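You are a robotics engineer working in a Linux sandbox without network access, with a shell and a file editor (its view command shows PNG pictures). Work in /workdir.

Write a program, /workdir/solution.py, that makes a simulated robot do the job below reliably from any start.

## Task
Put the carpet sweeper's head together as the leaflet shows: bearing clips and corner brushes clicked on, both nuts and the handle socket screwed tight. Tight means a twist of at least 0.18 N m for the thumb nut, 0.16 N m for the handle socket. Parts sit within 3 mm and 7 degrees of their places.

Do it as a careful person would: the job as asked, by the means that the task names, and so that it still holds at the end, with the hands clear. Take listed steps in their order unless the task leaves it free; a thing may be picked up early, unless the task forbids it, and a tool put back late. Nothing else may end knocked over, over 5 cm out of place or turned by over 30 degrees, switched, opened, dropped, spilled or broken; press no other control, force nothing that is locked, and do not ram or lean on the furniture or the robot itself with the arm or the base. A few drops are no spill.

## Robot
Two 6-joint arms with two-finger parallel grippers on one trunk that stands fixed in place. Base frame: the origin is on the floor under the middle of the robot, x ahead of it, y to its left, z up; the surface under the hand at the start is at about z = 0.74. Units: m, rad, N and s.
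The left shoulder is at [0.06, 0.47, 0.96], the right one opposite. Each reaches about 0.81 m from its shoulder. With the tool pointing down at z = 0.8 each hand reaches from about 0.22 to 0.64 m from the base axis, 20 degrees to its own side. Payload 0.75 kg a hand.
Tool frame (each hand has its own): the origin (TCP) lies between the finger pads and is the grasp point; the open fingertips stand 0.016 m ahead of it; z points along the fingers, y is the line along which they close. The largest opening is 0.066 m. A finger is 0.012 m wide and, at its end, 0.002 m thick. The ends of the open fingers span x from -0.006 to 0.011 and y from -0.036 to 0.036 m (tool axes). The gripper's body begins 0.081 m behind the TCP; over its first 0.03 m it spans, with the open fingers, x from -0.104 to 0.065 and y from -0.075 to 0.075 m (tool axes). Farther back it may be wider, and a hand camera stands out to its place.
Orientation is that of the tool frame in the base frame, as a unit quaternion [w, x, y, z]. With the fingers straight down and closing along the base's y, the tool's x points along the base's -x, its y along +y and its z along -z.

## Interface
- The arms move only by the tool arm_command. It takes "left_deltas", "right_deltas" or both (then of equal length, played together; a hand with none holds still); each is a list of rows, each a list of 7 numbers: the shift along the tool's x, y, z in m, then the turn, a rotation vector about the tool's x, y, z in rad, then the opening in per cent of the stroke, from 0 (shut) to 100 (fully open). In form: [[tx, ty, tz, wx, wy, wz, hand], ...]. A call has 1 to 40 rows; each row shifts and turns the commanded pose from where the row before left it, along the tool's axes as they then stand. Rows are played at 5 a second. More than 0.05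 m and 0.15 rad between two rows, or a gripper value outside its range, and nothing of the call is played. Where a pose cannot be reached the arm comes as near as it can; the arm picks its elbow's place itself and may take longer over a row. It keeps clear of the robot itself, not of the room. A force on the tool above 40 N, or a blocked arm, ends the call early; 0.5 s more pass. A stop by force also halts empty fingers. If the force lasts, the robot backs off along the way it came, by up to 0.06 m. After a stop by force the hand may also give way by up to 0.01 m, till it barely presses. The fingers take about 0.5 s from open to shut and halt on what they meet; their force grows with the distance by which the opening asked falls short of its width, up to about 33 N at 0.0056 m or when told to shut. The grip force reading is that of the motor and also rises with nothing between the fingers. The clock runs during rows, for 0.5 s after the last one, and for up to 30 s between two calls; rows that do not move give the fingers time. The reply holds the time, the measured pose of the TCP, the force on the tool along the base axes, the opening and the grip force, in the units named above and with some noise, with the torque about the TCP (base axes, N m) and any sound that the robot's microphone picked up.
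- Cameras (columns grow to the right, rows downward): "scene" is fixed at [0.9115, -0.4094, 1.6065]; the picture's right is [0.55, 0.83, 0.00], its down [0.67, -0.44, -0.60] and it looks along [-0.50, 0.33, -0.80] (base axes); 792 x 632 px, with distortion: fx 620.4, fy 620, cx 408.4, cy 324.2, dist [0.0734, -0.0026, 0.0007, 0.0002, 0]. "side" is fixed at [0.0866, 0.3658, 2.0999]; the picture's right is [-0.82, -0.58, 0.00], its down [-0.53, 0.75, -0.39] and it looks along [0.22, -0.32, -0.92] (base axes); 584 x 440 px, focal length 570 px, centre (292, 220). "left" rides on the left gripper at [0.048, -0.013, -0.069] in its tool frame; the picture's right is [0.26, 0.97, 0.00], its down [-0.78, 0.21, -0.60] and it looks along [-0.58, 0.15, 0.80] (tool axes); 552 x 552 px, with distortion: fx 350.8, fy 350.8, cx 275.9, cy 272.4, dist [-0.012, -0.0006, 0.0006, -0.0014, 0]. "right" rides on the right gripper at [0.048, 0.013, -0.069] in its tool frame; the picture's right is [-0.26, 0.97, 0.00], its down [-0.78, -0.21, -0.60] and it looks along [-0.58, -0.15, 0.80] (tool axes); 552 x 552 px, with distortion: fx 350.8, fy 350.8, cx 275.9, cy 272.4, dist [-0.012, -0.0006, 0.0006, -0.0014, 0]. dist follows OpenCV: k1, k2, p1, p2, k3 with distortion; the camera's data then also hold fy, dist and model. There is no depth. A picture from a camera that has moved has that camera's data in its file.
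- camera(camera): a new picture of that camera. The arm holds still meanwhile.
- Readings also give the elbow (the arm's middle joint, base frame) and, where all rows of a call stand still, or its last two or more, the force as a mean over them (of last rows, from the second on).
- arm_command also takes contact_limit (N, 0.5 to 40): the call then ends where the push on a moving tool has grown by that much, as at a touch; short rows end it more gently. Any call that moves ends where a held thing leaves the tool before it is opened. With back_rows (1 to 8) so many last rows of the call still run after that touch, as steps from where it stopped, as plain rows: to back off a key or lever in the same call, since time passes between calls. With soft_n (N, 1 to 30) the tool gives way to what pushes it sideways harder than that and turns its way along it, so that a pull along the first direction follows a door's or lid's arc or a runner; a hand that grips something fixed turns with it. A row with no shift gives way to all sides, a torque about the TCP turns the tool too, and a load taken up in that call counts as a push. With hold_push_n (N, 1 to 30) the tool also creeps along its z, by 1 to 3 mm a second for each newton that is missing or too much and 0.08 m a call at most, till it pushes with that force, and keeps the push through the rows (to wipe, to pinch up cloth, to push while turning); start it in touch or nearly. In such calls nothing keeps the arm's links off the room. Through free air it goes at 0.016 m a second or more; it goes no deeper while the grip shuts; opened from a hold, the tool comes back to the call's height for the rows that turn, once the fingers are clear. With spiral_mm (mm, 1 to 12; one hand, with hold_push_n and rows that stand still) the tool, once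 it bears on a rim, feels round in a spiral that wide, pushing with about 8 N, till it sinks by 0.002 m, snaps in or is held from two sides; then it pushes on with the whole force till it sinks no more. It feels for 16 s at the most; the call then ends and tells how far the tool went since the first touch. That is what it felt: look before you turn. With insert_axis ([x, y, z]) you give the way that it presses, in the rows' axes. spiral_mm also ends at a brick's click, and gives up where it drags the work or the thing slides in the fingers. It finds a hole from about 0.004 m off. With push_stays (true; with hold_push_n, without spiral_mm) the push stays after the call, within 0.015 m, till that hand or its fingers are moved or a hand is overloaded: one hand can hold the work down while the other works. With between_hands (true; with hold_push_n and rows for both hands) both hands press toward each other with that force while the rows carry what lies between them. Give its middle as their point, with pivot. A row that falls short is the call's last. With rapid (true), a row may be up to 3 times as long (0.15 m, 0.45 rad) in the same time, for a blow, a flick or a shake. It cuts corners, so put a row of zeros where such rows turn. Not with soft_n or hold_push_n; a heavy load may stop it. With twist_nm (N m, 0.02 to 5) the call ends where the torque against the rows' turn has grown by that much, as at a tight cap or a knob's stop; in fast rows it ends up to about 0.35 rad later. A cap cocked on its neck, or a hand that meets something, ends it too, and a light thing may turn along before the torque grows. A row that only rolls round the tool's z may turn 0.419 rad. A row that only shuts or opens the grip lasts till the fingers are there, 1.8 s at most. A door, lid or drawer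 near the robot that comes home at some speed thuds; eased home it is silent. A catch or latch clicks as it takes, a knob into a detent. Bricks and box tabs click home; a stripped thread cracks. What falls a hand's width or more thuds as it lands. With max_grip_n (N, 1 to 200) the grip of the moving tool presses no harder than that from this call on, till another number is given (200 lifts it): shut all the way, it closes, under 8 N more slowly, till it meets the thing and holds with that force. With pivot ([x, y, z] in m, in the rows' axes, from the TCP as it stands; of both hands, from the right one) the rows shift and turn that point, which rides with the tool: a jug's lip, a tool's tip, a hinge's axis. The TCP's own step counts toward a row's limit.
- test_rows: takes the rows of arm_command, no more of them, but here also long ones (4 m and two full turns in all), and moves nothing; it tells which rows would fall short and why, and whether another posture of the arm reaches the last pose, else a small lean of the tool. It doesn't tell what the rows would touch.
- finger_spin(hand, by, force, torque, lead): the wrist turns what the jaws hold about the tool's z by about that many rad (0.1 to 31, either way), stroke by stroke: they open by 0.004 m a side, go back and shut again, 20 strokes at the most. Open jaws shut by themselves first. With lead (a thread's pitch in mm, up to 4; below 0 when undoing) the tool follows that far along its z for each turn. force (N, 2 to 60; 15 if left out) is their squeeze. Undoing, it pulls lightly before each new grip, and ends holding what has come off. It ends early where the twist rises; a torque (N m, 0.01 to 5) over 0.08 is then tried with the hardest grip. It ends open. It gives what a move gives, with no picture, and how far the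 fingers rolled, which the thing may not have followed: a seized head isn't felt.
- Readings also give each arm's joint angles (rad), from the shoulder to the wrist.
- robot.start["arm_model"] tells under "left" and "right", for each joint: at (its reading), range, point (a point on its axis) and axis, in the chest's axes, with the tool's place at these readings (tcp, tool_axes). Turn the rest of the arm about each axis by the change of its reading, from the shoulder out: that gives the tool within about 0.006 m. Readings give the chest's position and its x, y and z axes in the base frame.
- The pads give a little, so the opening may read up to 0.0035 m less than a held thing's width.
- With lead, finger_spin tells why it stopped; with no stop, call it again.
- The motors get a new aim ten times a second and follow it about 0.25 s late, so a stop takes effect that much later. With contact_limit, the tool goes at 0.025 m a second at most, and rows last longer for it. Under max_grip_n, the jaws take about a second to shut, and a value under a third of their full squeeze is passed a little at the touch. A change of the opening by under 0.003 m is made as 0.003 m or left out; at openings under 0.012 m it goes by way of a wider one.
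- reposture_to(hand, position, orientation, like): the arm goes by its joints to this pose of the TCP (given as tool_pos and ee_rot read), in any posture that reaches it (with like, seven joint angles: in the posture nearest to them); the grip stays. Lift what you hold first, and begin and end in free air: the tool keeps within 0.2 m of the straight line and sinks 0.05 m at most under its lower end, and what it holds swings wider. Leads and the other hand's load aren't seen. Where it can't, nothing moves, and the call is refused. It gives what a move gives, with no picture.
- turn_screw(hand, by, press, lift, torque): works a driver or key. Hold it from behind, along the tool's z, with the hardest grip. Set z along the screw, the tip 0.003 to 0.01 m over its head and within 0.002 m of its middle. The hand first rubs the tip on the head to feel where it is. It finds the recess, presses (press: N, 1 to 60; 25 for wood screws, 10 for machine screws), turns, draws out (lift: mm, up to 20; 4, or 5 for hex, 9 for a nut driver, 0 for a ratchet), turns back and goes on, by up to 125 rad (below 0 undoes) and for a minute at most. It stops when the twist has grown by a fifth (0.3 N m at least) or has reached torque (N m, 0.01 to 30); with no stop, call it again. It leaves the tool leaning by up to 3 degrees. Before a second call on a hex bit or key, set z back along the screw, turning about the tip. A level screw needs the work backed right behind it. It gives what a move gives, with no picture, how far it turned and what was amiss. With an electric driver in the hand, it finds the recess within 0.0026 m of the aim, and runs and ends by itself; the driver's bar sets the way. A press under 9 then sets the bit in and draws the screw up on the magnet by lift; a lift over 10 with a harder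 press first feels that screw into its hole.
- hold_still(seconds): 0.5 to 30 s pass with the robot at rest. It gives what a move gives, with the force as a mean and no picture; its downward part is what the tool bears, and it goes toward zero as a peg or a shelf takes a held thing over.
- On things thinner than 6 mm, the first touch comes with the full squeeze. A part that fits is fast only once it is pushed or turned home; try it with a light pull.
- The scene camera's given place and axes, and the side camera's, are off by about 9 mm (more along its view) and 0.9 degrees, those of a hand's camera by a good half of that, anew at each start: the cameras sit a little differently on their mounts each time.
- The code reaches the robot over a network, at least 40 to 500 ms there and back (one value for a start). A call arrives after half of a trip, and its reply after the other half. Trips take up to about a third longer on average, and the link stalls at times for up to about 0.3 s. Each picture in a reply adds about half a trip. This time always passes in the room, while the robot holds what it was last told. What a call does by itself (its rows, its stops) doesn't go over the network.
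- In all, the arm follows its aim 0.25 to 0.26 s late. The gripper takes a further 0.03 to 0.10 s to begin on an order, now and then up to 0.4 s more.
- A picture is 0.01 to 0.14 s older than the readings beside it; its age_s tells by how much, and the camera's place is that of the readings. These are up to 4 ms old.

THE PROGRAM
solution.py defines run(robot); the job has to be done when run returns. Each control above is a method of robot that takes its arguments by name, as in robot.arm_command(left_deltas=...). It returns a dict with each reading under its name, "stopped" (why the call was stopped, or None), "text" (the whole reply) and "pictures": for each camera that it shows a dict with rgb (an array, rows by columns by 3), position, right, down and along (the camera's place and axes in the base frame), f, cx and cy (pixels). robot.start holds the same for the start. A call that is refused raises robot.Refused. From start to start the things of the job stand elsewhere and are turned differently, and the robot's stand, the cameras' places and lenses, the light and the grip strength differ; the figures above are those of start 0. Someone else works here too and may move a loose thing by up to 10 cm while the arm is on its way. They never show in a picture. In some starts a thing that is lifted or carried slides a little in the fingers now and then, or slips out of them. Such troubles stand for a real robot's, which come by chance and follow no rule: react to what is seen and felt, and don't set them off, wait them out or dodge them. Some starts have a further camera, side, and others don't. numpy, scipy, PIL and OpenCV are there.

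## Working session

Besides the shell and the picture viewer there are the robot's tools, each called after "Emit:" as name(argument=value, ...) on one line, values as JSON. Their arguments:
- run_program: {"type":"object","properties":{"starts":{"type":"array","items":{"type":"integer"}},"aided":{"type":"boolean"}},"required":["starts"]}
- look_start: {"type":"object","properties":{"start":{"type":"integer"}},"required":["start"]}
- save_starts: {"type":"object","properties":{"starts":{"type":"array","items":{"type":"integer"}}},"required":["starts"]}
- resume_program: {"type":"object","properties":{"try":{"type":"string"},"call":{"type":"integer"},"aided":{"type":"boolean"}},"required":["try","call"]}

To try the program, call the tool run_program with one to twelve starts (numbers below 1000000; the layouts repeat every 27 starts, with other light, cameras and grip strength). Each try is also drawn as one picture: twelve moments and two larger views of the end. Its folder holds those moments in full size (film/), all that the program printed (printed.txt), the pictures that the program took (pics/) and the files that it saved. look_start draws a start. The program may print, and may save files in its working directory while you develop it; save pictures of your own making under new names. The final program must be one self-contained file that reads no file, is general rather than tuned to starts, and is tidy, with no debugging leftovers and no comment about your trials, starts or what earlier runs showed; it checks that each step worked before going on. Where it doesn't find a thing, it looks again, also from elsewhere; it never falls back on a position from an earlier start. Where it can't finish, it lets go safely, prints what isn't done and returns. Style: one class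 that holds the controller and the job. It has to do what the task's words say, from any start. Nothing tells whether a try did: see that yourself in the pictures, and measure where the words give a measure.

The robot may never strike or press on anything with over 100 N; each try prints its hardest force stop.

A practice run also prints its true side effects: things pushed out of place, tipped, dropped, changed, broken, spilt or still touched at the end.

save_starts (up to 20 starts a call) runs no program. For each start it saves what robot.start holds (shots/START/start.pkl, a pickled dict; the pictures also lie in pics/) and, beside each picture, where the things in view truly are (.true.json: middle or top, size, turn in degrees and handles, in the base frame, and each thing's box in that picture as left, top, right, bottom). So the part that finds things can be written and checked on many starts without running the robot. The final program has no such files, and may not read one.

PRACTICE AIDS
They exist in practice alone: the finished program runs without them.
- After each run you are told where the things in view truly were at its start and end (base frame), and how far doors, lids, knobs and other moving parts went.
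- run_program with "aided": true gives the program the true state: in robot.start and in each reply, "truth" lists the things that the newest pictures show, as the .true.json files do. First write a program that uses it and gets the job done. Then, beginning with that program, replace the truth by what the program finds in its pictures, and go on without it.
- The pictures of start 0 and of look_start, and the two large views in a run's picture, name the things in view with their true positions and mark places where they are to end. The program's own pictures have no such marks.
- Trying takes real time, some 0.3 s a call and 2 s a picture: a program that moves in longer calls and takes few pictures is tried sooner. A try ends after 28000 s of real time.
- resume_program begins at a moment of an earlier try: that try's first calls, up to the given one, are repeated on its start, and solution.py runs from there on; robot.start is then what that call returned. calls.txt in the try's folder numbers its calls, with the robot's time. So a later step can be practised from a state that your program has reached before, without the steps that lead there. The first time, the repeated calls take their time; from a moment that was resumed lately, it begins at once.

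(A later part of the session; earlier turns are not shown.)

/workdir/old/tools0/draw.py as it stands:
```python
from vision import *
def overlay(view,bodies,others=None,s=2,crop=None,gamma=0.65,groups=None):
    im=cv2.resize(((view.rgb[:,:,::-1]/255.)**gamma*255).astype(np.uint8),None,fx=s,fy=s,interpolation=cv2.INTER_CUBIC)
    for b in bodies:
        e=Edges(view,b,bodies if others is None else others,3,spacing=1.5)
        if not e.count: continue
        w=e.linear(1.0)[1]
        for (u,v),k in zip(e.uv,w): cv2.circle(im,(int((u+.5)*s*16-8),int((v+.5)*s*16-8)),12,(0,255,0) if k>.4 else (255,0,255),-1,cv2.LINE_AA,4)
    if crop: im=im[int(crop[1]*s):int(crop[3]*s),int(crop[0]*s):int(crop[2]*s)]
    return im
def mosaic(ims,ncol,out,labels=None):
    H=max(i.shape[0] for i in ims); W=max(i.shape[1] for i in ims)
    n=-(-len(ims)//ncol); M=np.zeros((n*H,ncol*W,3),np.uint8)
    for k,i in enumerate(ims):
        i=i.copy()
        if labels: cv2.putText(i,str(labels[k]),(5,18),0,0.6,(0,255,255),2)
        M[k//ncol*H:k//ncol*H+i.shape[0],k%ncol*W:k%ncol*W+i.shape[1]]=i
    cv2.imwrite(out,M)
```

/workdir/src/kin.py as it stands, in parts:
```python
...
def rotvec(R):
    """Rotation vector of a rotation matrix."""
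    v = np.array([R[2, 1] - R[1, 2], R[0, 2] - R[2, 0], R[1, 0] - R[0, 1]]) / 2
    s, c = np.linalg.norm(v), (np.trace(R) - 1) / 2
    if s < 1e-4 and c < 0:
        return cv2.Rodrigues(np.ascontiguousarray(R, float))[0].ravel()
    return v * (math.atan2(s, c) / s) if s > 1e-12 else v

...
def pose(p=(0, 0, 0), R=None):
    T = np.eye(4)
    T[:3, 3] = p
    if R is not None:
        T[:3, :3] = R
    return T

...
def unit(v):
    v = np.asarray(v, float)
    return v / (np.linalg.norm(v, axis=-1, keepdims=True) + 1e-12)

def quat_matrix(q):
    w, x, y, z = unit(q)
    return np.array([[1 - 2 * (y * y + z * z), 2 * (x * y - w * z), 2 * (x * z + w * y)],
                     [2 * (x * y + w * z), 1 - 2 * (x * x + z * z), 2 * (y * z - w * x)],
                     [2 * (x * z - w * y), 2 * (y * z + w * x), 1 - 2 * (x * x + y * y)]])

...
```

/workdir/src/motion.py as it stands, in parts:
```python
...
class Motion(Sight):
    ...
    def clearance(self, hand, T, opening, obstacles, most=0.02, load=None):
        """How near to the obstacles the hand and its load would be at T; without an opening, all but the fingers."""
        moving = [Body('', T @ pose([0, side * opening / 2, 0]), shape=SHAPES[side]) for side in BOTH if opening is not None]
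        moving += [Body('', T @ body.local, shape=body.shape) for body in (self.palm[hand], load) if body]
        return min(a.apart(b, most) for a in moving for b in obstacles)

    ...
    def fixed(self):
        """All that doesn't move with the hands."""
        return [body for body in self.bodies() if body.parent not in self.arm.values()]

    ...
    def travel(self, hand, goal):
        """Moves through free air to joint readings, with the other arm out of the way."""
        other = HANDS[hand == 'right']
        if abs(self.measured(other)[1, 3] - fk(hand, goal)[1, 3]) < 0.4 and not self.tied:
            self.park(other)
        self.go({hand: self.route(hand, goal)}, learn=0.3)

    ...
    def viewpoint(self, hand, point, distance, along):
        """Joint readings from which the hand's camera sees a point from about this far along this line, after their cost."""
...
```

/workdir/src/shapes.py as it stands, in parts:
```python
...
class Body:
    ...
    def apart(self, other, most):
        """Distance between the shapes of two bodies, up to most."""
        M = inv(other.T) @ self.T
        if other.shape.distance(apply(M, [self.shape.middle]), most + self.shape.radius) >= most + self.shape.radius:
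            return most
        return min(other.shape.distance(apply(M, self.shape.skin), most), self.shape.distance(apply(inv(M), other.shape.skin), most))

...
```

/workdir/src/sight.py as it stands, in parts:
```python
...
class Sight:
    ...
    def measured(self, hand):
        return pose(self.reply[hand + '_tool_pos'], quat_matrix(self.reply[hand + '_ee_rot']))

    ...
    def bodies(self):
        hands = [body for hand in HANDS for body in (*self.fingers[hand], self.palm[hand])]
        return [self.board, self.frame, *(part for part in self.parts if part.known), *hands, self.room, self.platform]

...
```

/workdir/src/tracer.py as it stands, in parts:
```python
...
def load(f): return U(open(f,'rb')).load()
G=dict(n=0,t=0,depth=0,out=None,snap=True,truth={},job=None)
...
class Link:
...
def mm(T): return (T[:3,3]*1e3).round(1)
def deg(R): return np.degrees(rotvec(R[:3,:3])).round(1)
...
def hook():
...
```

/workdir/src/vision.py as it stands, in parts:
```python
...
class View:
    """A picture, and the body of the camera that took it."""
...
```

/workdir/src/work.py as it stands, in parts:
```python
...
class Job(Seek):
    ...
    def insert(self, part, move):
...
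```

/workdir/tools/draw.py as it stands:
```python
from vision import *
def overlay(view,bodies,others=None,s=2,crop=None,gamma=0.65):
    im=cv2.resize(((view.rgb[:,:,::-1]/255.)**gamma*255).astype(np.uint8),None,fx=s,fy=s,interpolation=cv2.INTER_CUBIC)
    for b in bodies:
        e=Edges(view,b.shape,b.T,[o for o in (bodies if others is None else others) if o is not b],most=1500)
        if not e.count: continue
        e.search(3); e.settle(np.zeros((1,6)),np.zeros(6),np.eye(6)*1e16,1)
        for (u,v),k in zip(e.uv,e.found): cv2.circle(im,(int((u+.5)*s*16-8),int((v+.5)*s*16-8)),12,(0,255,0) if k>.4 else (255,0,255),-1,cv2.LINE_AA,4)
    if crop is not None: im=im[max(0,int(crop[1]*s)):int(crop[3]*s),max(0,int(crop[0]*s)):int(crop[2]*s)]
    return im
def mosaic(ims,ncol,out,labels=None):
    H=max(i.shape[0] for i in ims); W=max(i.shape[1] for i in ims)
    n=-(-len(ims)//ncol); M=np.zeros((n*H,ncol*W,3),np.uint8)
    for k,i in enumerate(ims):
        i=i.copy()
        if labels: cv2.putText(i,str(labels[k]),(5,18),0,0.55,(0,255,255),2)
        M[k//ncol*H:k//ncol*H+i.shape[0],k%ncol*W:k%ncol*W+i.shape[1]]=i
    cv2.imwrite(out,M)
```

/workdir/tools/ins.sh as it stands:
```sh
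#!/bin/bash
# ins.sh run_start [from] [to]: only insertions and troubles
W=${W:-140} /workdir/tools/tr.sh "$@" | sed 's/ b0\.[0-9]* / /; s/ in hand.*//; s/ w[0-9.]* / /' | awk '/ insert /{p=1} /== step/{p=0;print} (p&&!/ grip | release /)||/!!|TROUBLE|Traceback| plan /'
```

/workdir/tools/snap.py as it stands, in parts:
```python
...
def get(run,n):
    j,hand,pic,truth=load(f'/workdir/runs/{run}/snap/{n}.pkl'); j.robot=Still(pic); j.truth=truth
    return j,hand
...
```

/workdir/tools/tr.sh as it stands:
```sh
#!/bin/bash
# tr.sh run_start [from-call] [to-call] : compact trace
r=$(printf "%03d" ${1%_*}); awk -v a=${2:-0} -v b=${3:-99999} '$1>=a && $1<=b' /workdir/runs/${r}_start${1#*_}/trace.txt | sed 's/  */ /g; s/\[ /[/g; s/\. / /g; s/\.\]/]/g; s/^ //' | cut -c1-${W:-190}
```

```bash
cd /workdir; tools/ins.sh 20_7 0 640 | head -150
```

```text
313 0 plan wheel@[-31 -220 25]t0 r>[32 85 27]SEAT lean 15 15 goal tilt 0 cpu 0.0
323 524 insert wheel@[-31 -218 65]t0 r>[32 85 27]SEAT
325 528 see r f0.71 wheel s0.70 err [0.3 0.2 61.2] [-0.2 0.9 -0.3]
326 531 shift r miss [0.5 0.8 -1 ] F [1 0 2] [0.5 0.7 15.5] [-0.4 0 0.1]
327 531 see r f0.66 wheel s0.68 err [1.3 0.6 15.4] [-0.4 0.1 0.1]
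328 532 shift r miss [0.3 0.5 1.6] F [10 12 -3] [0.4 0.5 18.2] [-0 -0.2 0 ]
329 532 see r f0.67 wheel s0.69 err [1.3 0.7 18.5] [0 -0.1 0.1]
330 534 shift r miss [0.1 -0.5 -1.2] F [2 2 4] [0.2 -0.6 10.3] [-0.2 -0.2 0.2]
331 536 shift r miss [-1.1 -0.4 -1.2] F [0 0 2] [-1 -0.5 2.1] [-0.3 -0.2 0.3]
332 537 shift r miss [-0.8 0.7 2.1] F [-8 -8 6] [-0.8 0.7 0.1] [-0 -0.1 0.4]
333 537 see r f0.70 wheel s0.60 err [0.2 0.5 0.1] [-0 -0.3 0.4]
335 541 shift r miss [-0.6 1.4 1.1] F [-0 0 -4] 
336 541 see r f0.71 wheel s0.65 err [-0.1 0.5 0.5] [0.3 -0.2 0.8]
336 541 == step 7 call 336
336 541 plan wheel@[-31 -336 25]t0 r>[-32 85 27]SEAT lean 0 0 goal tilt 0 cpu 0.0
346 555 insert wheel@[-31 -336 65]t0 r>[-32 85 27]SEAT
348 559 see r f0.65 wheel s0.68 err [0.8 0.5 60.7] [-0.2 0.9 -0.2]
349 562 shift r miss [0.7 0.8 0.2] F [2 2 4] [0.6 0.8 16.7] [-0.2 0.3 -0.1]
350 562 see r f0.66 wheel s0.68 err [1.4 0.5 16.7] [-0.1 -0.2 -0 ]
351 563 shift r miss [-0.4 0.6 -0.8] F [-6 -6 3] [-0.4 0.5 15.7] [-0.2 0.1 -0.1]
352 563 see r f0.69 wheel s0.65 err [0.8 0.5 15.7] [-0.2 -0.1 -0 ]
353 565 shift r miss [-0.7 0.2 -1.1] F [0 1 3] [-0.7 0.1 7.5] [-0.1 -0.1 0.3]
354 567 shift r miss [-1 0.4 0.1] F [-2 -1 7] [-1 0.4 0.6] [-0.1 0.1 0.2]
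356 570 shift r miss [1 0.7 3.1] F [-1 -2 -5] 
357 570 see r f0.65 wheel s0.60 err [0.2 0.4 0.5] [0.2 -0.1 0.4]
357 570 == step 8 call 357
357 570 plan wheel@[-31 -278 25]t0 r>[32 -85 27]SEAT lean 0 0 goal tilt 0 cpu 0.0
365 582 insert wheel@[-30 -277 65]t0 r>[32 -85 27]SEAT
367 584 see r f0.70 wheel s0.68 err [-0.2 -0.5 57 ] [1.1 0.7 1 ]
368 587 shift r miss [0.4 0 -0.2] F [2 0 3] [0.3 -0.1 16.3] [-0.2 0.2 0.5]
369 587 see r f0.69 wheel s0.68 err [1.5 -0.3 16.1] [-0 -0.5 0.7]
370 588 shift r miss [-0.1 0.4 -1.7] F [-8 -5 0] [-0 0.3 14.8] [-0.1 -0 0.4]
371 588 see r f0.66 wheel s0.66 err [0.9 0.4 14.9] [-0 -0.4 0.4]
372 590 shift r miss [0.1 0.5 0.4] F [-5 -4 2] [0.1 0.4 8.3] [-0.2 -0.1 0.4]
373 592 shift r miss [0.5 0.4 5.8] F [-0 0 16] [0.6 0.4 7.1] [-0.1 -0.1 0.3]
374 592 see r f0.68 wheel s0.61 err [1.4 0.5 7.1] [-0.1 -0.3 0.3]
374 592 feel right wheel@[34 -84 34]t0 [32 -85 27] 0.0018
376 599 shift r miss [-0.3 0.2 2.1] F [-11 -7 7] [-0.4 0.1 0.1] [-0.3 0.2 -0 ]
378 602 shift r miss [-0.5 1.1 1.5] F [-1 -0 -6] 
379 602 see r f0.66 wheel s0.62 err [0.5 0.2 0.2] [0.2 0.4 -0.3]
379 602 == step 9 call 379
379 602 plan wheel@[-31 -394 25]t0 r>[-32 -85 27]SEAT lean 0 0 goal tilt 0 cpu 0.0
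389 615 insert wheel@[-30 -394 65]t0 r>[-32 -85 27]SEAT
391 619 see r f0.68 wheel s0.67 err [-0.5 -0.1 59.9] [-0 1.1 0.4]
392 621 shift r miss [-0.1 -0.1 -1.2] F [2 1 4] [-0.1 -0.1 15.3] [-0.1 0.1 -0.2]
393 621 see r f0.65 wheel s0.64 err [1 -0.3 15.2] [0 -0.1 -0.1]
394 622 shift r miss [-0.3 -0.1 -1 ] F [-5 -5 -1] [-0.3 -0.1 15.5] [-0 0 -0.2]
395 622 see r f0.64 wheel s0.65 err [1.2 -0.1 15.6] [0 -0 -0]
396 624 shift r miss [0.2 -0.6 -0.7] F [-4 -3 2] [0.2 -0.7 7.9] [-0.3 0.1 0 ]
397 626 shift r miss [0 -0.3 6 ] F [-5 -2 16] [0 -0.3 6.9] [-0.2 -0 0.2]
398 626 see r f0.69 wheel s0.67 err [1.1 -0.2 7.2] [-0.2 -0.2 0.2]
398 626 feel right wheel@[-30 -85 34]t0 [-32 -85 27] 0.0018
400 634 shift r miss [-0.7 0.7 2.2] F [-8 -4 9] [-0.9 0.6 0.2] [-0.2 0.4 -0.1]
402 637 shift r miss [0.4 0.4 0.5] F [-0 1 -5] 
403 637 see r f0.66 wheel s0.67 err [0.2 0.4 0.3] [0.1 0.5 0.1]
403 637 == step 10 call 403
403 637 plan pan@[-138 340 23]t0 l>[-58 174 23] lean 0 0 goal tilt 0 cpu 0.3
420 663 plan pan@[-59 175 23]t0 r>[52 0 35]SEAT lean 15 15 goal tilt 0 cpu 0.3
429 679 insert pan@[-59 175 48]t0 r>[52 0 35]SEAT
432 690 see r f0.68 pan s0.65 err [0.7 -0.2 91.8] [-0.2 -1.2 0.2]
433 693 shift r miss [-1 0.4 -1.3] F [2 2 2] [-0.9 0.3 25.2] [-0.4 -0.1 -0 ]
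434 693 see r f0.69 pan s0.63 err [-0.1 -0 24.6] [-0.3 -0.1 0 ]
435 694 shift r miss [-1.1 0 -1.9] F [-8 -7 0] [-1.1 0 24.6] [-0.1 0.1 0 ]
436 694 see r f0.70 pan s0.65 err [-0.2 0.2 24.2] [-0 0.2 0.1]
437 696 shift r miss [0.3 0.3 0.9] F [-0 0 3] [0.3 0.4 18.1] [0.2 0 0.1]
438 698 shift r miss [0.7 0.1 1.2] F [0 1 4] [0.8 0.2 12.4] [0.3 -0.1 0.1]
439 699 shift r miss [0.6 -1.5 -0.8] F [1 -0 3] [0.6 -1.6 4.5] [-0.4 0.1 0.1]
440 701 shift r miss [1 -0.4 2.5] F [1 -1 6] [1.1 -0.5 0.5] [-0.2 -0.3 -0.2]
442 704 shift r miss [-0 1.3 1 ] F [2 3 -5] 
443 704 see r f0.70 pan s0.69 err [1.8 -0.6 0.4] [0.1 -0.9 -0 ]
443 704 == step 11 call 443
443 704 plan pan@[-194 5 23]t0 r>[-51 0 35]SEAT lean 0 0 goal tilt 0 cpu 0.2
451 721 insert pan@[-193 6 53]t1 r>[-51 0 35]SEAT
453 724 see r f0.56 pan s0.59 err [-1.1 -0.3 94.1] [-0.2 0.9 0.1]
454 727 shift r miss [0.2 -0.7 -1 ] F [1 0 4] [0.3 -0.7 25.5] [-0.1 -0.1 0.2]
455 727 see r f0.55 pan s0.59 err [1.1 -0.7 25.8] [0.1 -0.1 -0.1]
456 728 shift r miss [-0 -0.6 -1.3] F [-2 -4 -4] [0 -0.7 25.2] [-0.1 -0.1 -0.1]
457 728 see r f0.58 pan s0.59 err [1.3 -0.7 25.7] [-0.1 -0.2 -0.2]
458 730 shift r miss [0.5 0.5 2.8] F [-0 0 7] [0.7 0.6 21.5] [0.2 -0.3 0.1]
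459 732 shift r miss [0.5 1.9 4.4] F [-0 1 10] [0.7 2 18.9] [0.3 -0.4 0.2]
460 732 see r f0.61 pan s0.45 err [1.8 1.8 18.9] [0.3 -0.6 0.3]
460 732 feel right pan@[-49 2 54]t1 [-52 0 35] 0.0018
462 739 shift r miss [0.5 2.9 0.4] F [-3 0 4] [0.6 3 6.4] [0.1 -0.3 -0.1]
463 741 shift r miss [-0.1 1.9 1 ] F [4 4 12] [0.1 2 0.4] [0.3 -0.3 0.2]
465 744 shift r miss [0.8 0.1 0.3] F [0 -1 -4] 
466 744 see r f0.55 pan s0.62 err [1 2.2 0.5] [0.1 1.4 -0 ]
466 744 == step 12 call 466
466 744 plan comb@[-205 160 23]t0 r>[27 0 32]SEAT lean 0 0 goal tilt 0 cpu 0.1
476 758 insert comb@[-205 160 54]t0 r>[27 0 32]SEAT
478 762 see r f0.63 comb s0.70 err [-0.5 0.5 50.4] [-0.8 0.8 0.1]
479 764 shift r miss [-0.3 -0.4 -1.6] F [2 1 3] [-0.3 -0.5 24.8] [-0.2 -0.1 0.1]
480 764 see r f0.60 comb s0.76 err [0.8 0.3 24.3] [-0.1 0.1 0.1]
481 766 shift r miss [-1.1 -0.5 -2.1] F [5 4 -4] [-1.2 -0.6 24.3] [-0.2 0.2 0.1]
482 766 see r f0.66 comb s0.75 err [-0.4 -0.5 25 ] [-0.3 0.1 0.1]
483 768 shift r miss [-0.7 0.7 0.4] F [-6 -4 2] [-0.8 0.7 18.4] [-0 0.2 0 ]
484 769 shift r miss [-0.7 0.4 -0 ] F [2 1 3] [-0.7 0.4 11.3] [-0 0 -0.1]
485 771 shift r miss [-0.5 0.8 1.9] F [1 2 8] [-0.4 0.8 6.1] [-0.1 -0.1 -0.2]
486 773 shift r miss [-0.3 1 6.7] F [-0 1 18] [-0.1 1 5.9] [0.1 -0.2 -0.1]
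487 773 see r f0.66 comb s0.74 err [0.7 1.5 6.3] [-0.1 -0.3 -0.1]
487 773 feel right comb@[28 2 38]t0 [26 0 32] 0.0018
489 780 shift r miss [-0.6 1 6.8] F [-10 -8 13] [-0.5 1 6.3] [0.2 -0.1 -0.1]
490 780 see r f0.71 comb s0.73 err [0.5 1.5 6.3] [-0 -0.2 -0.1]
490 780 feel right comb@[27 2 38]t0 [26 0 32] 0.0030
492 788 shift r miss [-0.6 1.1 6.7] F [-8 -4 15] [-0.3 1.3 6.1] [0.5 -0.3 -0.2]
493 788 see r f0.72 comb s0.75 err [0.6 2 6.2] [0.2 -0.3 -0.1]
494 790 shift r miss [-0.9 1 0.7] F [-1 0 -6] [-0.8 1.2 27.4] [0.3 -0.2 -0 ]
495 790 see r f0.56 comb s0.73 err [0.4 1.9 27.3] [0.2 -0.2 0 ]
496 792 shift r miss [0.5 0.6 2.1] F [8 7 -2] [0.7 0.7 28.7] [0.3 -0.4 -0 ]
497 792 see r f0.62 comb s0.72 err [1.9 1.3 28.6] [0.3 -0.4 0.1]
498 794 shift r miss [0.3 -0 0.3] F [-5 -2 8] [0.5 0.2 22.1] [0.4 -0.3 -0 ]
499 795 shift r miss [-0 1.4 4.4] F [-1 2 10] [0.1 1.7 19.7] [0.6 -0.4 0.3]
500 795 see r f0.71 comb s0.57 err [0.9 2.3 19.5] [0.6 -0.5 0.4]
500 795 feel right comb@[28 3 51]t1 [26 0 32] 0.0018
502 803 shift r miss [0 2.1 4.9] F [-4 -1 10] [0.1 2.4 15.7] [0.6 -0.6 0.3]
503 803 see r f0.62 comb s0.44 err [1.2 2.9 15.6] [0.5 -0.8 0.4]
503 803 feel right comb@[28 3 47]t1 [26 0 32] 0.0030
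505 811 shift r miss [0 0.3 6.8] F [-10 -6 13] [0.3 0.4 14.5] [0.2 -0.3 -0.4]
506 811 see r f0.68 comb s0.44 err [1.8 1.2 14.6] [0.3 -0.4 -0.3]
507 813 shift r miss [0.1 0.7 0.9] F [2 3 -5] [0.3 0.8 27.5] [0.4 -0.4 -0.2]
508 813 see r f0.62 comb s0.46 err [1.7 1.4 27.9] [0.4 -0.4 -0.1]
509 814 shift r miss [-0.7 -0.1 0.3] F [10 8 -2] [-0.4 0.1 27 ] [0.4 -0.4 -0.2]
510 814 see r f0.60 comb s0.48 err [0.6 0.3 26.9] [0.4 -0.5 -0.1]
511 816 shift r miss [-1 -1.2 -3.5] F [-1 -0 4] [-1 -1.2 16.4] [-0 0.1 -0.1]
512 818 shift r miss [0.9 0 4.8] F [-8 -6 12] [1.2 0.1 14.3] [0.3 -0.4 -0.2]
513 818 see r f0.68 comb s0.43 err [1.9 0.3 14.5] [0.3 -0.4 -0.1]
513 818 feel right comb@[29 1 46]t0 [26 0 32] 0.0018
515 825 shift r miss [0.4 -0.4 6.8] F [-2 -2 16] [0.7 -0.3 14.5] [0.2 -0.6 0.1]
516 825 see r f0.67 comb s0.44 err [1.5 0.1 14.4] [0.2 -0.7 0.2]
516 825 feel right comb@[28 0 46]t1 [26 0 32] 0.0030
518 833 shift r miss [0.2 0.6 6.9] F [-9 -6 13] [0.4 0.8 14.4] [0.4 -0.4 0.1]
519 833 see r f0.67 comb s0.46 err [1.6 0.6 14.4] [0.4 -0.5 0.1]
520 835 shift r miss [-0.7 -0.1 -0.5] F [0 0 -6] [-0.6 -0 26 ] [0.1 -0.2 0.2]
521 835 see r f0.60 comb s0.49 err [1 0.4 26.6] [0.2 -0.2 0.2]
522 836 shift r miss [0.1 0.1 0.7] F [0 1 -4] [0.2 0.1 27.3] [0.2 -0.3 0 ]
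523 836 see r f0.61 comb s0.46 err [1.5 0.5 27.4] [0.3 -0.3 0.1]
524 838 shift r miss [-0.6 -0.9 -1.7] F [2 2 3] [-0.5 -1 18.7] [-0.2 0 -0.2]
525 840 shift r miss [0.7 0.1 2.5] F [0 -0 14] [0.9 0.2 14.2] [0.2 -0.4 -0.2]
526 842 shift r miss [0.8 0.2 7 ] F [-3 -3 16] [1.1 0.3 14.4] [0.3 -0.4 -0.2]
527 842 see r f0.69 comb s0.45 err [2 0.7 14.3] [0.3 -0.4 -0.2]
527 842 feel right comb@[29 1 46]t1 [26 0 32] 0.0018
529 850 shift r miss [-0.1 0.2 6.9] F [-5 -3 14] [0.1 0.3 14.3] [0.2 -0.4 0.1]
530 850 see r f0.65 comb s0.45 err [1.3 0.8 14.2] [0.2 -0.4 0.2]
530 850 feel right comb@[28 1 46]t0 [26 0 32] 0.0030
532 857 shift r miss [0.4 0.5 6.7] F [-4 -3 14] [0.7 0.6 14.1] [0.1 -0.5 -0 ]
533 857 see r f0.64 comb s0.44 err [1.7 0.6 14.2] [0.2 -0.5 0.1]
533 857 TROUBLE the comb does not go in
534 860 shift r miss [-0.8 0.2 0.1] F [5 2 -4] [1.1 0.9 54.3] [0.5 -0.9 0.1]
534 860 put comb@[28 1 86]t1 r>[-205 160 23]
536 863 see r f0.48 comb s0.36 [-204.7 159.9 50.9] t0
537 865 shift r miss [0 -2.2 2.9] F [-1 -6 10] 
```

```bash
cd /workdir; cat > /tmp/l.py <<'E'
import sys; sys.path[:0]=['/workdir/src','/workdir/tools']
from tracer import *
np.set_printoptions(precision=2)
for s in range(0,27,3):
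    st=pickle.load(open(f'shots/{s}/start.pkl','rb'))
    print(s,*[gap(LENS[h],inv(pose(st[h+'_tool_pos'],quat_matrix(st[h+'_ee_rot'])))@View(st['pictures'][h],None).told)*1e3 for h in HANDS])
E
OMP_NUM_THREADS=1 python /tmp/l.py; OMP_NUM_THREADS=1 python tools/snap.py -n 2 -s 700 20_7:482,487,503,513
```

```text
0 [-1.06 -0.04  0.16 -1.14  0.61  1.8 ] [0.15 0.12 0.15 0.27 0.75 0.75]
3 [-0.39  0.75  0.57  0.18 -1.28 -1.56] [ 0.32  0.33 -0.15  3.21  0.46  0.58]
6 [ 0.52 -0.69 -0.26 -2.    0.23  0.67] [-0.21  0.29 -0.12  0.27  0.67 -1.28]
9 [-0.27  0.69  0.77 -1.66 -0.24 -1.67] [ 0.33  0.14 -0.11  0.43 -0.01 -1.15]
12 [ 0.12  0.7   0.47 -0.33  0.95  0.49] [ 0.07 -0.01 -0.23  2.06 -0.36 -0.33]
15 [ 0.6  -0.68 -0.37 -0.21 -0.38  1.1 ] [-0.31 -0.25  0.04  1.55  0.24 -0.16]
18 [0.29 0.69 0.56 0.03 1.9  1.89] [ 0.01 -0.4  -0.24 -1.31  1.42  2.5 ]
21 [-1.19 -0.09 -0.06 -1.45  0.25  1.83] [ 0.11  0.12  0.18 -0.39  0.9   0.41]
24 [ 0.67  0.85  0.44  0.24  0.45 -1.32] [ 0.18 -0.1   0.25  0.03 -0.27 -1.21]
```

View /workdir/v/a.png

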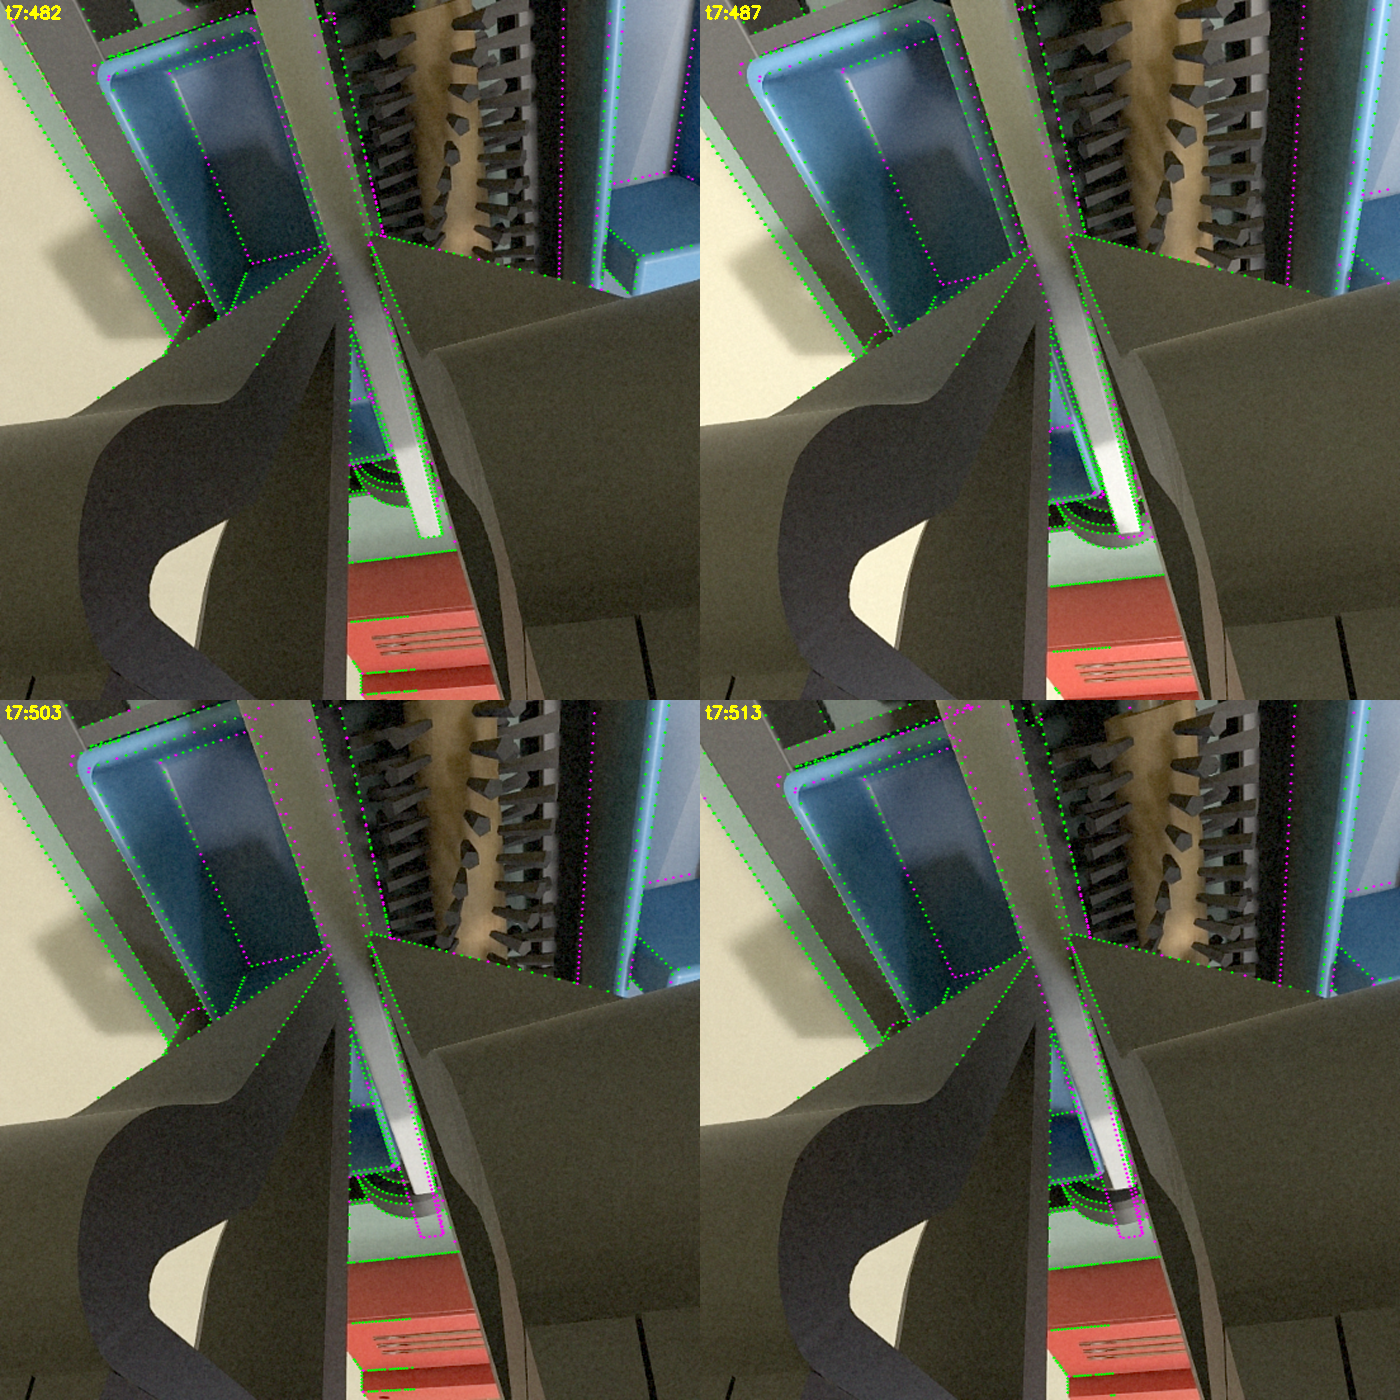

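```bash
cd /workdir; cat > /tmp/c.py <<'E'
import sys; sys.path[:0]=['/workdir/src','/workdir/tools']
from snap import *
j,h=get('020_start7',487); j.see(h); p=j.load(h); a=j.arm[h]
print(mm(p.T),mm(a.T),deg(a.T),mm(p.local))
for b in j.fixed():
    c=j.clearance(h,a.T,.007,[b]); d=p.apart(b,.02)
    if min(c,d)<.008: print(b.kind,mm(b.T),'hand %.1f comb %.1f'%(c*1e3,d*1e3))
E
OMP_NUM_THREADS=1 python /tmp/c.py
cat > solution.py <<'E'
import sys; sys.path.insert(0,'/workdir/src')
from tracer import *
def run(robot):
    hook(); G['out']=open('trace.txt','w'); os.makedirs('snap',exist_ok=True)
    j,_,_,_=load('/workdir/runs/020_start7/snap/487.pkl'); j.robot=Link(robot); G['n']=487; j.tied=True
    j.see('right')
    for along in ([0.1,-1,-.35],[0.6,-1,-.5],[-.4,-1,-.5]):
        j.fixed=lambda: [b for b in j.bodies() if b.parent is not j.arm['left']]
        c,h,q=j.viewpoint('left',np.array([.027,0,.035]),.2,unit(along)); del j.fixed
        j.opening['left']=OPEN; j.travel('left',q); j.see('left')
E
```

```text
[27.6  1.9 37.9] [ 27.4 -17.5  63.8] [-126.2  126.6   -0.6] [-19.1   0.3  26.1]
frame [0.4 0.4 0. ] hand 20.0 comb -0.5
roller [ 1.3  1.9 26.9] hand 9.4 comb 5.0
wheel [32.7 85.8 27.4] hand 20.0 comb 0.6
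wheel [ 32.9 -84.5  27.2] hand 20.0 comb 2.9
pan [53.8  0.  34.8] hand 4.1 comb 3.4
```

Emit:
resume_program(try="020_start7", call=174, aided=true)

```text
start 7: the program crashed; ended at 305 s after 3 calls; force stops 0; side effects: sweep brush is still touched; picture: runs/021_start7/film.png
truly, at the start (base frame, m): brush roller middle [0.67, -0.285, 0.773], turned 0.0 degrees; sweeper wheel middle [0.579, -0.195, 0.773], turned 0.0 degrees; sweeper wheel middle [0.579, -0.253, 0.773], turned 0.0 degrees; fluff pan middle [0.472, 0.365, 0.771], turned -90.0 degrees; brush comb middle [0.465, 0.185, 0.771], turned -90.0 degrees; sweeper wheel middle [0.579, -0.311, 0.773], turned 0.0 degrees; sweeper wheel middle [0.579, -0.369, 0.773], turned 0.0 degrees; fluff pan middle [0.402, 0.365, 0.771], turned -90.0 degrees; brush comb middle [0.405, 0.185, 0.771], turned -90.0 degrees; sweeper hood middle [0.686, 0.376, 0.771], turned 90.0 degrees; handle yoke middle [0.465, -0.035, 0.775], turned 0.0 degrees; bearing clip middle [0.521, -0.265, 0.752], turned -59.0 degrees; corner brush middle [0.414, -0.386, 0.759], turned -91.0 degrees; thumb nut middle [0.489, 0.085, 0.755], turned -81.0 degrees; bearing clip middle [0.527, -0.228, 0.752], turned -87.0 degrees; corner brush middle [0.405, -0.274, 0.759], turned 12.0 degrees
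truly, at the end (base frame, m): brush roller middle [0.439, -0.151, 0.81], turned -8.0 degrees; sweeper wheel middle [0.387, -0.366, 0.773], turned -6.0 degrees; sweeper wheel middle [0.38, -0.424, 0.773], turned -6.0 degrees; fluff pan middle [0.338, 0.202, 0.771], turned -96.0 degrees; brush comb middle [0.312, 0.024, 0.771], turned -96.0 degrees; sweeper wheel middle [0.374, -0.481, 0.773], turned -6.0 degrees; sweeper wheel middle [0.368, -0.539, 0.773], turned -6.0 degrees; fluff pan middle [0.248, -0.124, 0.771], turned 69.0 degrees; brush comb middle [0.253, 0.03, 0.771], turned -96.0 degrees; sweeper hood middle [0.488, 0.172, 0.772], turned 84.0 degrees; handle yoke middle [0.289, -0.195, 0.775], turned -6.0 degrees; bearing clip middle [0.321, -0.429, 0.752], turned -77.0 degrees; corner brush middle [0.256, -0.447, 0.759], turned -172.0 degrees; thumb nut middle [0.326, -0.078, 0.755], turned -87.0 degrees; bearing clip middle [0.331, -0.393, 0.752], turned -105.0 degrees; corner brush middle [0.264, -0.367, 0.759], turned -108.0 degrees
Traceback (most recent call last):
  File "solution.py", line 10, in run
    j.opening['left']=OPEN; j.travel('left',q); j.see('left')
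                            ~~~~~~~~^^^^^^^^^^
  File "/workdir/src/motion.py", line 190, in travel
    if abs(self.measured(other)[1, 3] - fk(hand, goal)[1, 3]) < 0.4 and not self.tied:
                                        ~~^^^^^^^^^^^^
  File "/workdir/src/kin.py", line 104, in fk
    return chain(hand, q)[0]
           ~~~~~^^^^^^^^^
  File "/workdir/src/kin.py", line 94, in chain
    R0 = rz(q[0])
            ~^^^
TypeError: 'NoneType' object is not subscriptable
```

```bash
cd /workdir; head -3 runs/020_start7/calls.txt; sed -n '172,176p;485,489p' runs/020_start7/calls.txt; wc -l runs/020_start7/calls.txt; cat runs/021_start7/trace.txt
```

```text
1 0.9 s reposture_to
2 1.7 s reposture_to
3 1.9 s camera
172 295.0 s arm_command
173 298.5 s arm_command
174 298.7 s camera
175 300.6 s arm_command
176 300.8 s camera
485 771.0 s arm_command
486 772.7 s arm_command
487 772.9 s camera
488 778.7 s arm_command
489 780.4 s arm_command
927 runs/020_start7/calls.txt
 488     0  see r b0.00 f0.40 comb s0.20 [-0.2 21.6 47.8] t1 in hand [-18.8   0.3  26.1] clip:0.25 wheel:0.42 pan:0.07 pan:0.10
 490   305  see l b0.52 f0.68 comb s0.08 [-2.5 21.2 46.2] t2 in hand [-18.8   0.3  26.1] roller:0.16 clip:0.18 clip:0.29 wheel:0.17 wheel:0.15 wheel:0.20 wheel:0.31 pan:0.17 pan:0.27
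```

```bash
cd /workdir; cat > /tmp/c.py <<'E'
import sys; sys.path[:0]=['/workdir/src','/workdir/tools']
from snap import *
ims=[]
for run,n in (('020_start7',468),('020_start7',470),('018_start7',148),('018_start7',150),('018_start7',163),('020_start7',478)):
    j,h=get(run,n); v=j.see(h); B=[p for p in j.parts if p.kind=='comb']
    ims.append(overlay(v,B,j.bodies(),s=520/552))
mosaic(ims,3,'/workdir/v/a.png')
E
OMP_NUM_THREADS=1 python /tmp/c.py; ls v/ | head -50; cat start0/pics/000_scene.json | head -c 600; python -c "
import json;d=json.load(open('/workdir/shots/0/pics/000_scene.true.json'));print(d.keys());print([t for t in d['things'] if 'comb' in t['name']])"
```

```text
a.png
b.png
ba1.pkl
ba2.pkl
brush.png
cams0.pkl
clip.png
close.pkl
m0.png
m12.png
m18.png
m24.png
m6.png
nut.png
pan.png
{"position": [0.9115, -0.4094, 1.6065], "right": [0.5512, 0.8344, 0.0], "down": [0.67, -0.4426, -0.5961], "along": [-0.4973, 0.3285, -0.8029], "f": 620.4, "cx": 408.4, "cy": 324.2, "fy": 620.0, "dist": [0.0734, -0.0026, 0.0007, 0.0002, 0], "model": "radial", "age_s": 0.047}dict_keys(['time_s', 'things'])
[{'name': 'brush comb', 'centre': [0.415, 0.135, 0.771], 'size': [0.138, 0.007, 0.04], 'yaw': -90.0, 'tilt': 0, 'foot_top_z': [0.751, 0.791], 'box': [476, 259, 541, 306]}, {'name': 'brush comb', 'centre': [0.355, 0.135, 0.771], 'size': [0.138, 0.007, 0.04], 'yaw': -90.0, 'tilt': 0, 'foot_top_z': [0.751, 0.791], 'box': [456, 238, 519, 285]}]
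```

View /workdir/v/a.png

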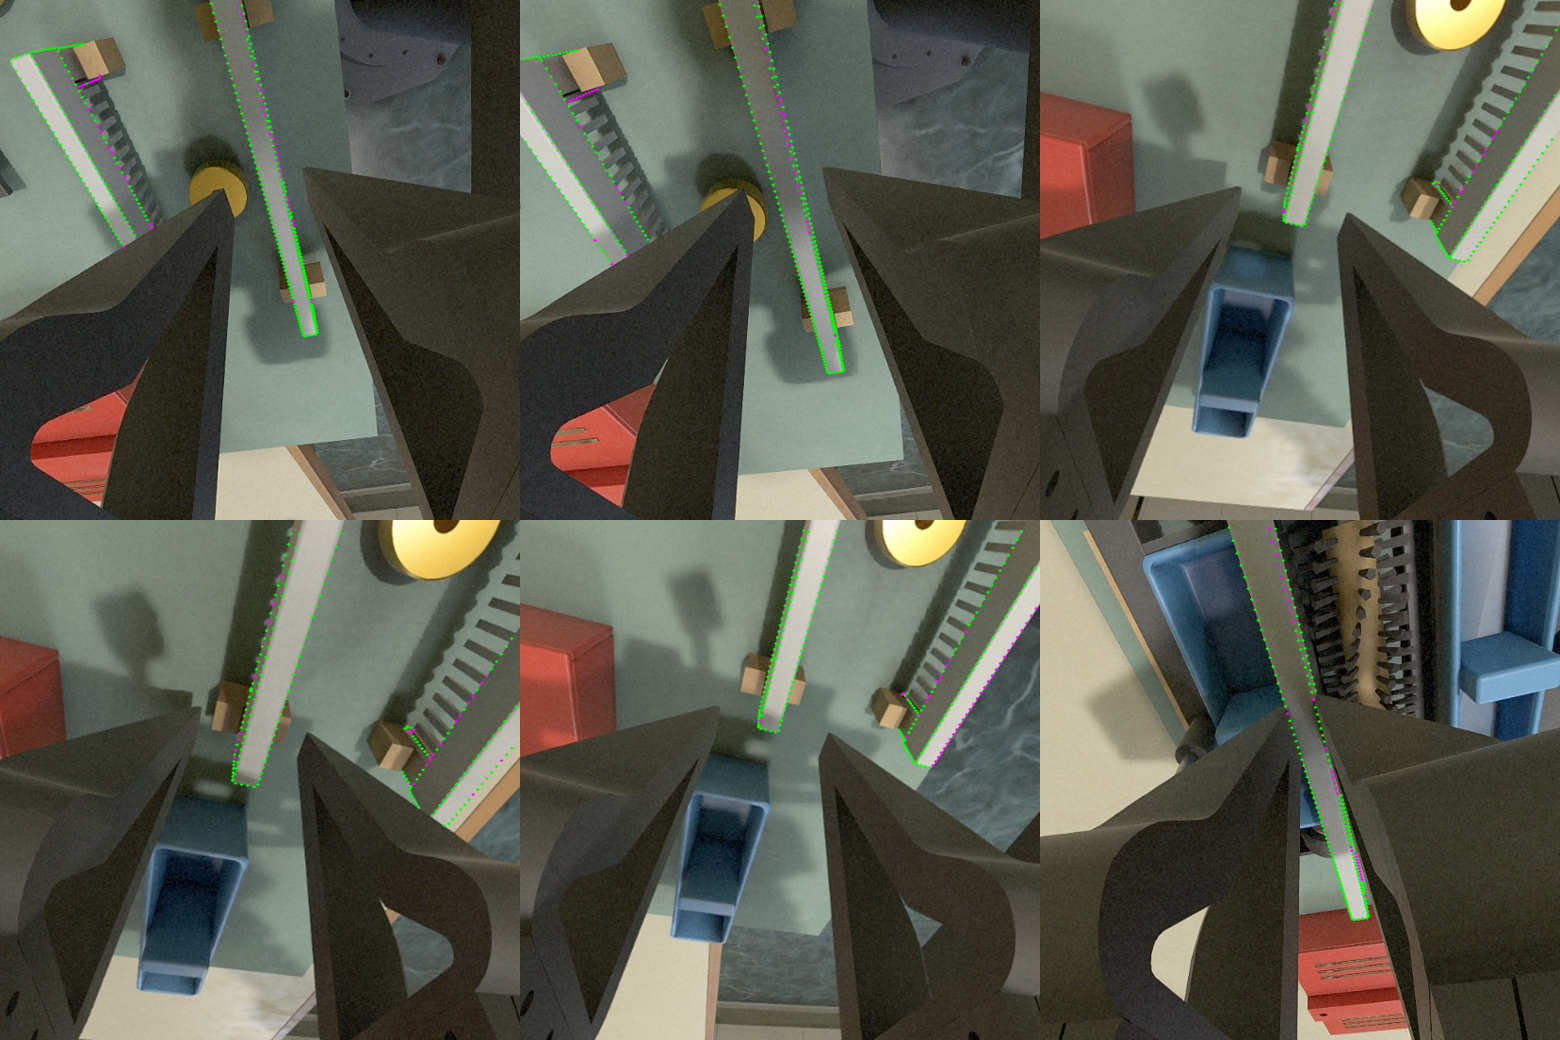

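```bash
cd /workdir; cat > /tmp/l.py <<'E'
import sys,glob; sys.path[:0]=['/workdir/src','/workdir/tools']
from tracer import *
np.set_printoptions(precision=2)
for run in ('018_start0','018_start5','018_start7','020_start7'):
    D={h:[] for h in HANDS}
    for f in sorted(glob.glob(f'runs/{run}/snap/[0-9]*.pkl'))[:130]:
        j,h,pic,_=load(f); A=j.measured(h); B=View(pic['pictures'][h],None).told@inv(LENS[h])
        D[h].append(np.r_[B[:3,3]-A[:3,3],rotvec(B[:3,:3]@A[:3,:3].T),gap(A,B)]*1e3)
    for h in HANDS:
        if D[h]: d=np.array(D[h]); print(run,h,len(d),'base',d.mean(0)[:6],d.std(0)[:6],'tool sd',d.std(0)[6:])
print({k:v for k,v in pic['pictures'][h].items() if k!='rgb'}); print(j.reply['text'])
E
OMP_NUM_THREADS=1 python /tmp/l.py
```

```text
018_start0 right 73 base [ 0.02 -0.95 -0.04  1.37 -0.85 -0.61] [0.22 0.2  0.28 1.25 1.14 1.26] tool sd [0.57 0.52 0.28 1.48 1.28 1.26]
018_start0 left 27 base [ 0.04  0.2  -0.04  0.25 -0.51 -0.47] [0.15 0.29 0.3  1.27 1.56 1.16] tool sd [0.25 0.25 0.29 1.02 1.68 1.14]
018_start5 right 60 base [-0.38  0.77 -0.05  1.06  0.13  0.53] [0.22 0.19 0.23 1.19 1.28 1.11] tool sd [0.58 0.42 0.29 1.11 1.22 1.18]
018_start5 left 30 base [-0.03 -0.07 -0.07  0.63  0.39  0.31] [0.22 0.24 0.25 0.99 0.83 0.88] tool sd [0.26 0.19 0.25 0.89 1.17 0.88]
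018_start7 right 61 base [ 1.08  0.1  -0.11  0.36 -0.82  0.82] [0.18 0.2  0.33 1.23 1.1  1.31] tool sd [0.51 0.48 0.34 1.11 1.26 1.35]
018_start7 left 33 base [-0.17  0.11 -0.05 -0.77 -0.74  0.99] [0.19 0.24 0.28 1.01 1.02 1.1 ] tool sd [0.24 0.23 0.3  0.92 1.19 1.12]
020_start7 right 118 base [ 1.08  0.11 -0.03  0.23 -0.82  0.85] [0.2  0.19 0.3  0.89 0.96 0.93] tool sd [0.53 0.62 0.3  0.86 1.05 0.94]
020_start7 left 12 base [-0.06  0.03 -0.05 -0.23 -0.76  0.13] [0.25 0.2  0.26 1.1  0.65 0.78] tool sd [0.21 0.16 0.26 1.04 0.94 0.8 ]Traceback (most recent call last):
  File "/tmp/l.py", line 11, in <module>
    print({k:v for k,v in pic['pictures'][h].items() if k!='rgb'}); print(j.reply['text'])
                          ~~~~~~~~~~~~~~~^^^
KeyError: 'left'
```

```bash
cd /workdir; cat > /tmp/l.py <<'E'
import sys,glob; sys.path[:0]=['/workdir/src','/workdir/tools']
from tracer import *
np.set_printoptions(precision=2)
for run in ('018_start0','018_start5','018_start7'):
    D={h:[] for h in HANDS}
    for f in sorted(glob.glob(f'runs/{run}/snap/[0-9]*.pkl'))[:130]:
        j,h,pic,_=load(f); A=j.measured(h); a=np.array(j.reply[h+'_joint angles']); q=a[[0,1,3,4,5,6]]; q0=ik(h,A)
        q[2]+=round((q0[2]-q[2])/(np.pi/2))*np.pi/2
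        D[h].append(np.r_[(fk(h,q)-A)[:3,3],q-q0]*1e3)
    for h in HANDS:
        d=np.array(D[h]); print(run,h,d.mean(0),d.std(0))
print(j.reply['text'])
E
OMP_NUM_THREADS=1 python /tmp/l.py
```

```text
018_start0 right [ 0.34  0.11 -0.42  0.27  1.91 -1.8  -0.22 -0.1  -0.44] [0.29 0.3  0.32 0.71 0.88 1.24 1.37 1.25 1.41]
018_start0 left [   0.17  638.09   -0.52 1467.6     2.12   -1.82   44.14    0.02 2427.61] [   0.27  259.85    0.37  530.04    0.68    1.28  525.69    1.39 1929.99]
018_start5 right [ 0.33  0.09 -0.46  0.07  2.05 -1.86 -0.27  0.03 -0.7 ] [0.25 0.39 0.33 0.89 0.89 1.27 1.43 1.35 1.66]
018_start5 left [   0.25  512.3    -0.52 1244.99    2.13   -1.81   61.08    0.04 1425.66] [   0.29  231.75    0.36  626.43    0.73    0.92  258.66    1.43 2676.7 ]
018_start7 right [ 0.34 -0.03 -0.43 -0.04  1.94 -1.52 -0.71 -0.22 -0.59] [0.31 0.34 0.38 0.78 0.8  1.2  1.   1.28 1.25]
018_start7 left [   0.32  469.25   -0.46 1154.98    1.97   -1.87 -315.03   -0.06   38.7 ] [   0.27  240.7     0.32  596.01    0.97    1.35  349.35    1.62 2499.64]
time: 187.6
left_tool_pos: [0.3587, 0.4701, 0.9916]
left_ee_rot: [0.0, -0.003, 1.0, 0.001]
left_force: [4.1, 0.1, 0.4]
left_moment: [0.01, -0.01, 0.0]
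left_width: 0.0219
left_gripper_force: 0.0
left_joint angles: [0.0, -0.169, 0.0, 1.991, -0.002, 1.321, 0.005]
left_elbow: [0.068, 0.4701, 1.2659]
right_tool_pos: [0.4625, -0.2103, 0.7969]
right_ee_rot: [0.008, -0.045, 0.998, -0.031]
right_force: [-8.2, -6.9, 1.5]
right_moment: [0.13, -0.21, 0.02]
right_width: 0.0168
right_gripper_force: 32.7
right_joint angles: [0.599, 0.661, 0.0, 1.487, -0.073, 1.012, 0.548]
right_elbow: [0.251, -0.3401, 1.1601]
right joints allow a turn about the tool's z of: [2.443, -3.491]
chest position: [-0.0001, -0.0, 0.96]
chest axes: [[1.0, 0.0, 0.0], [0.0, 1.0, 0.0], [0.0, 0.0, 1.0]]
```

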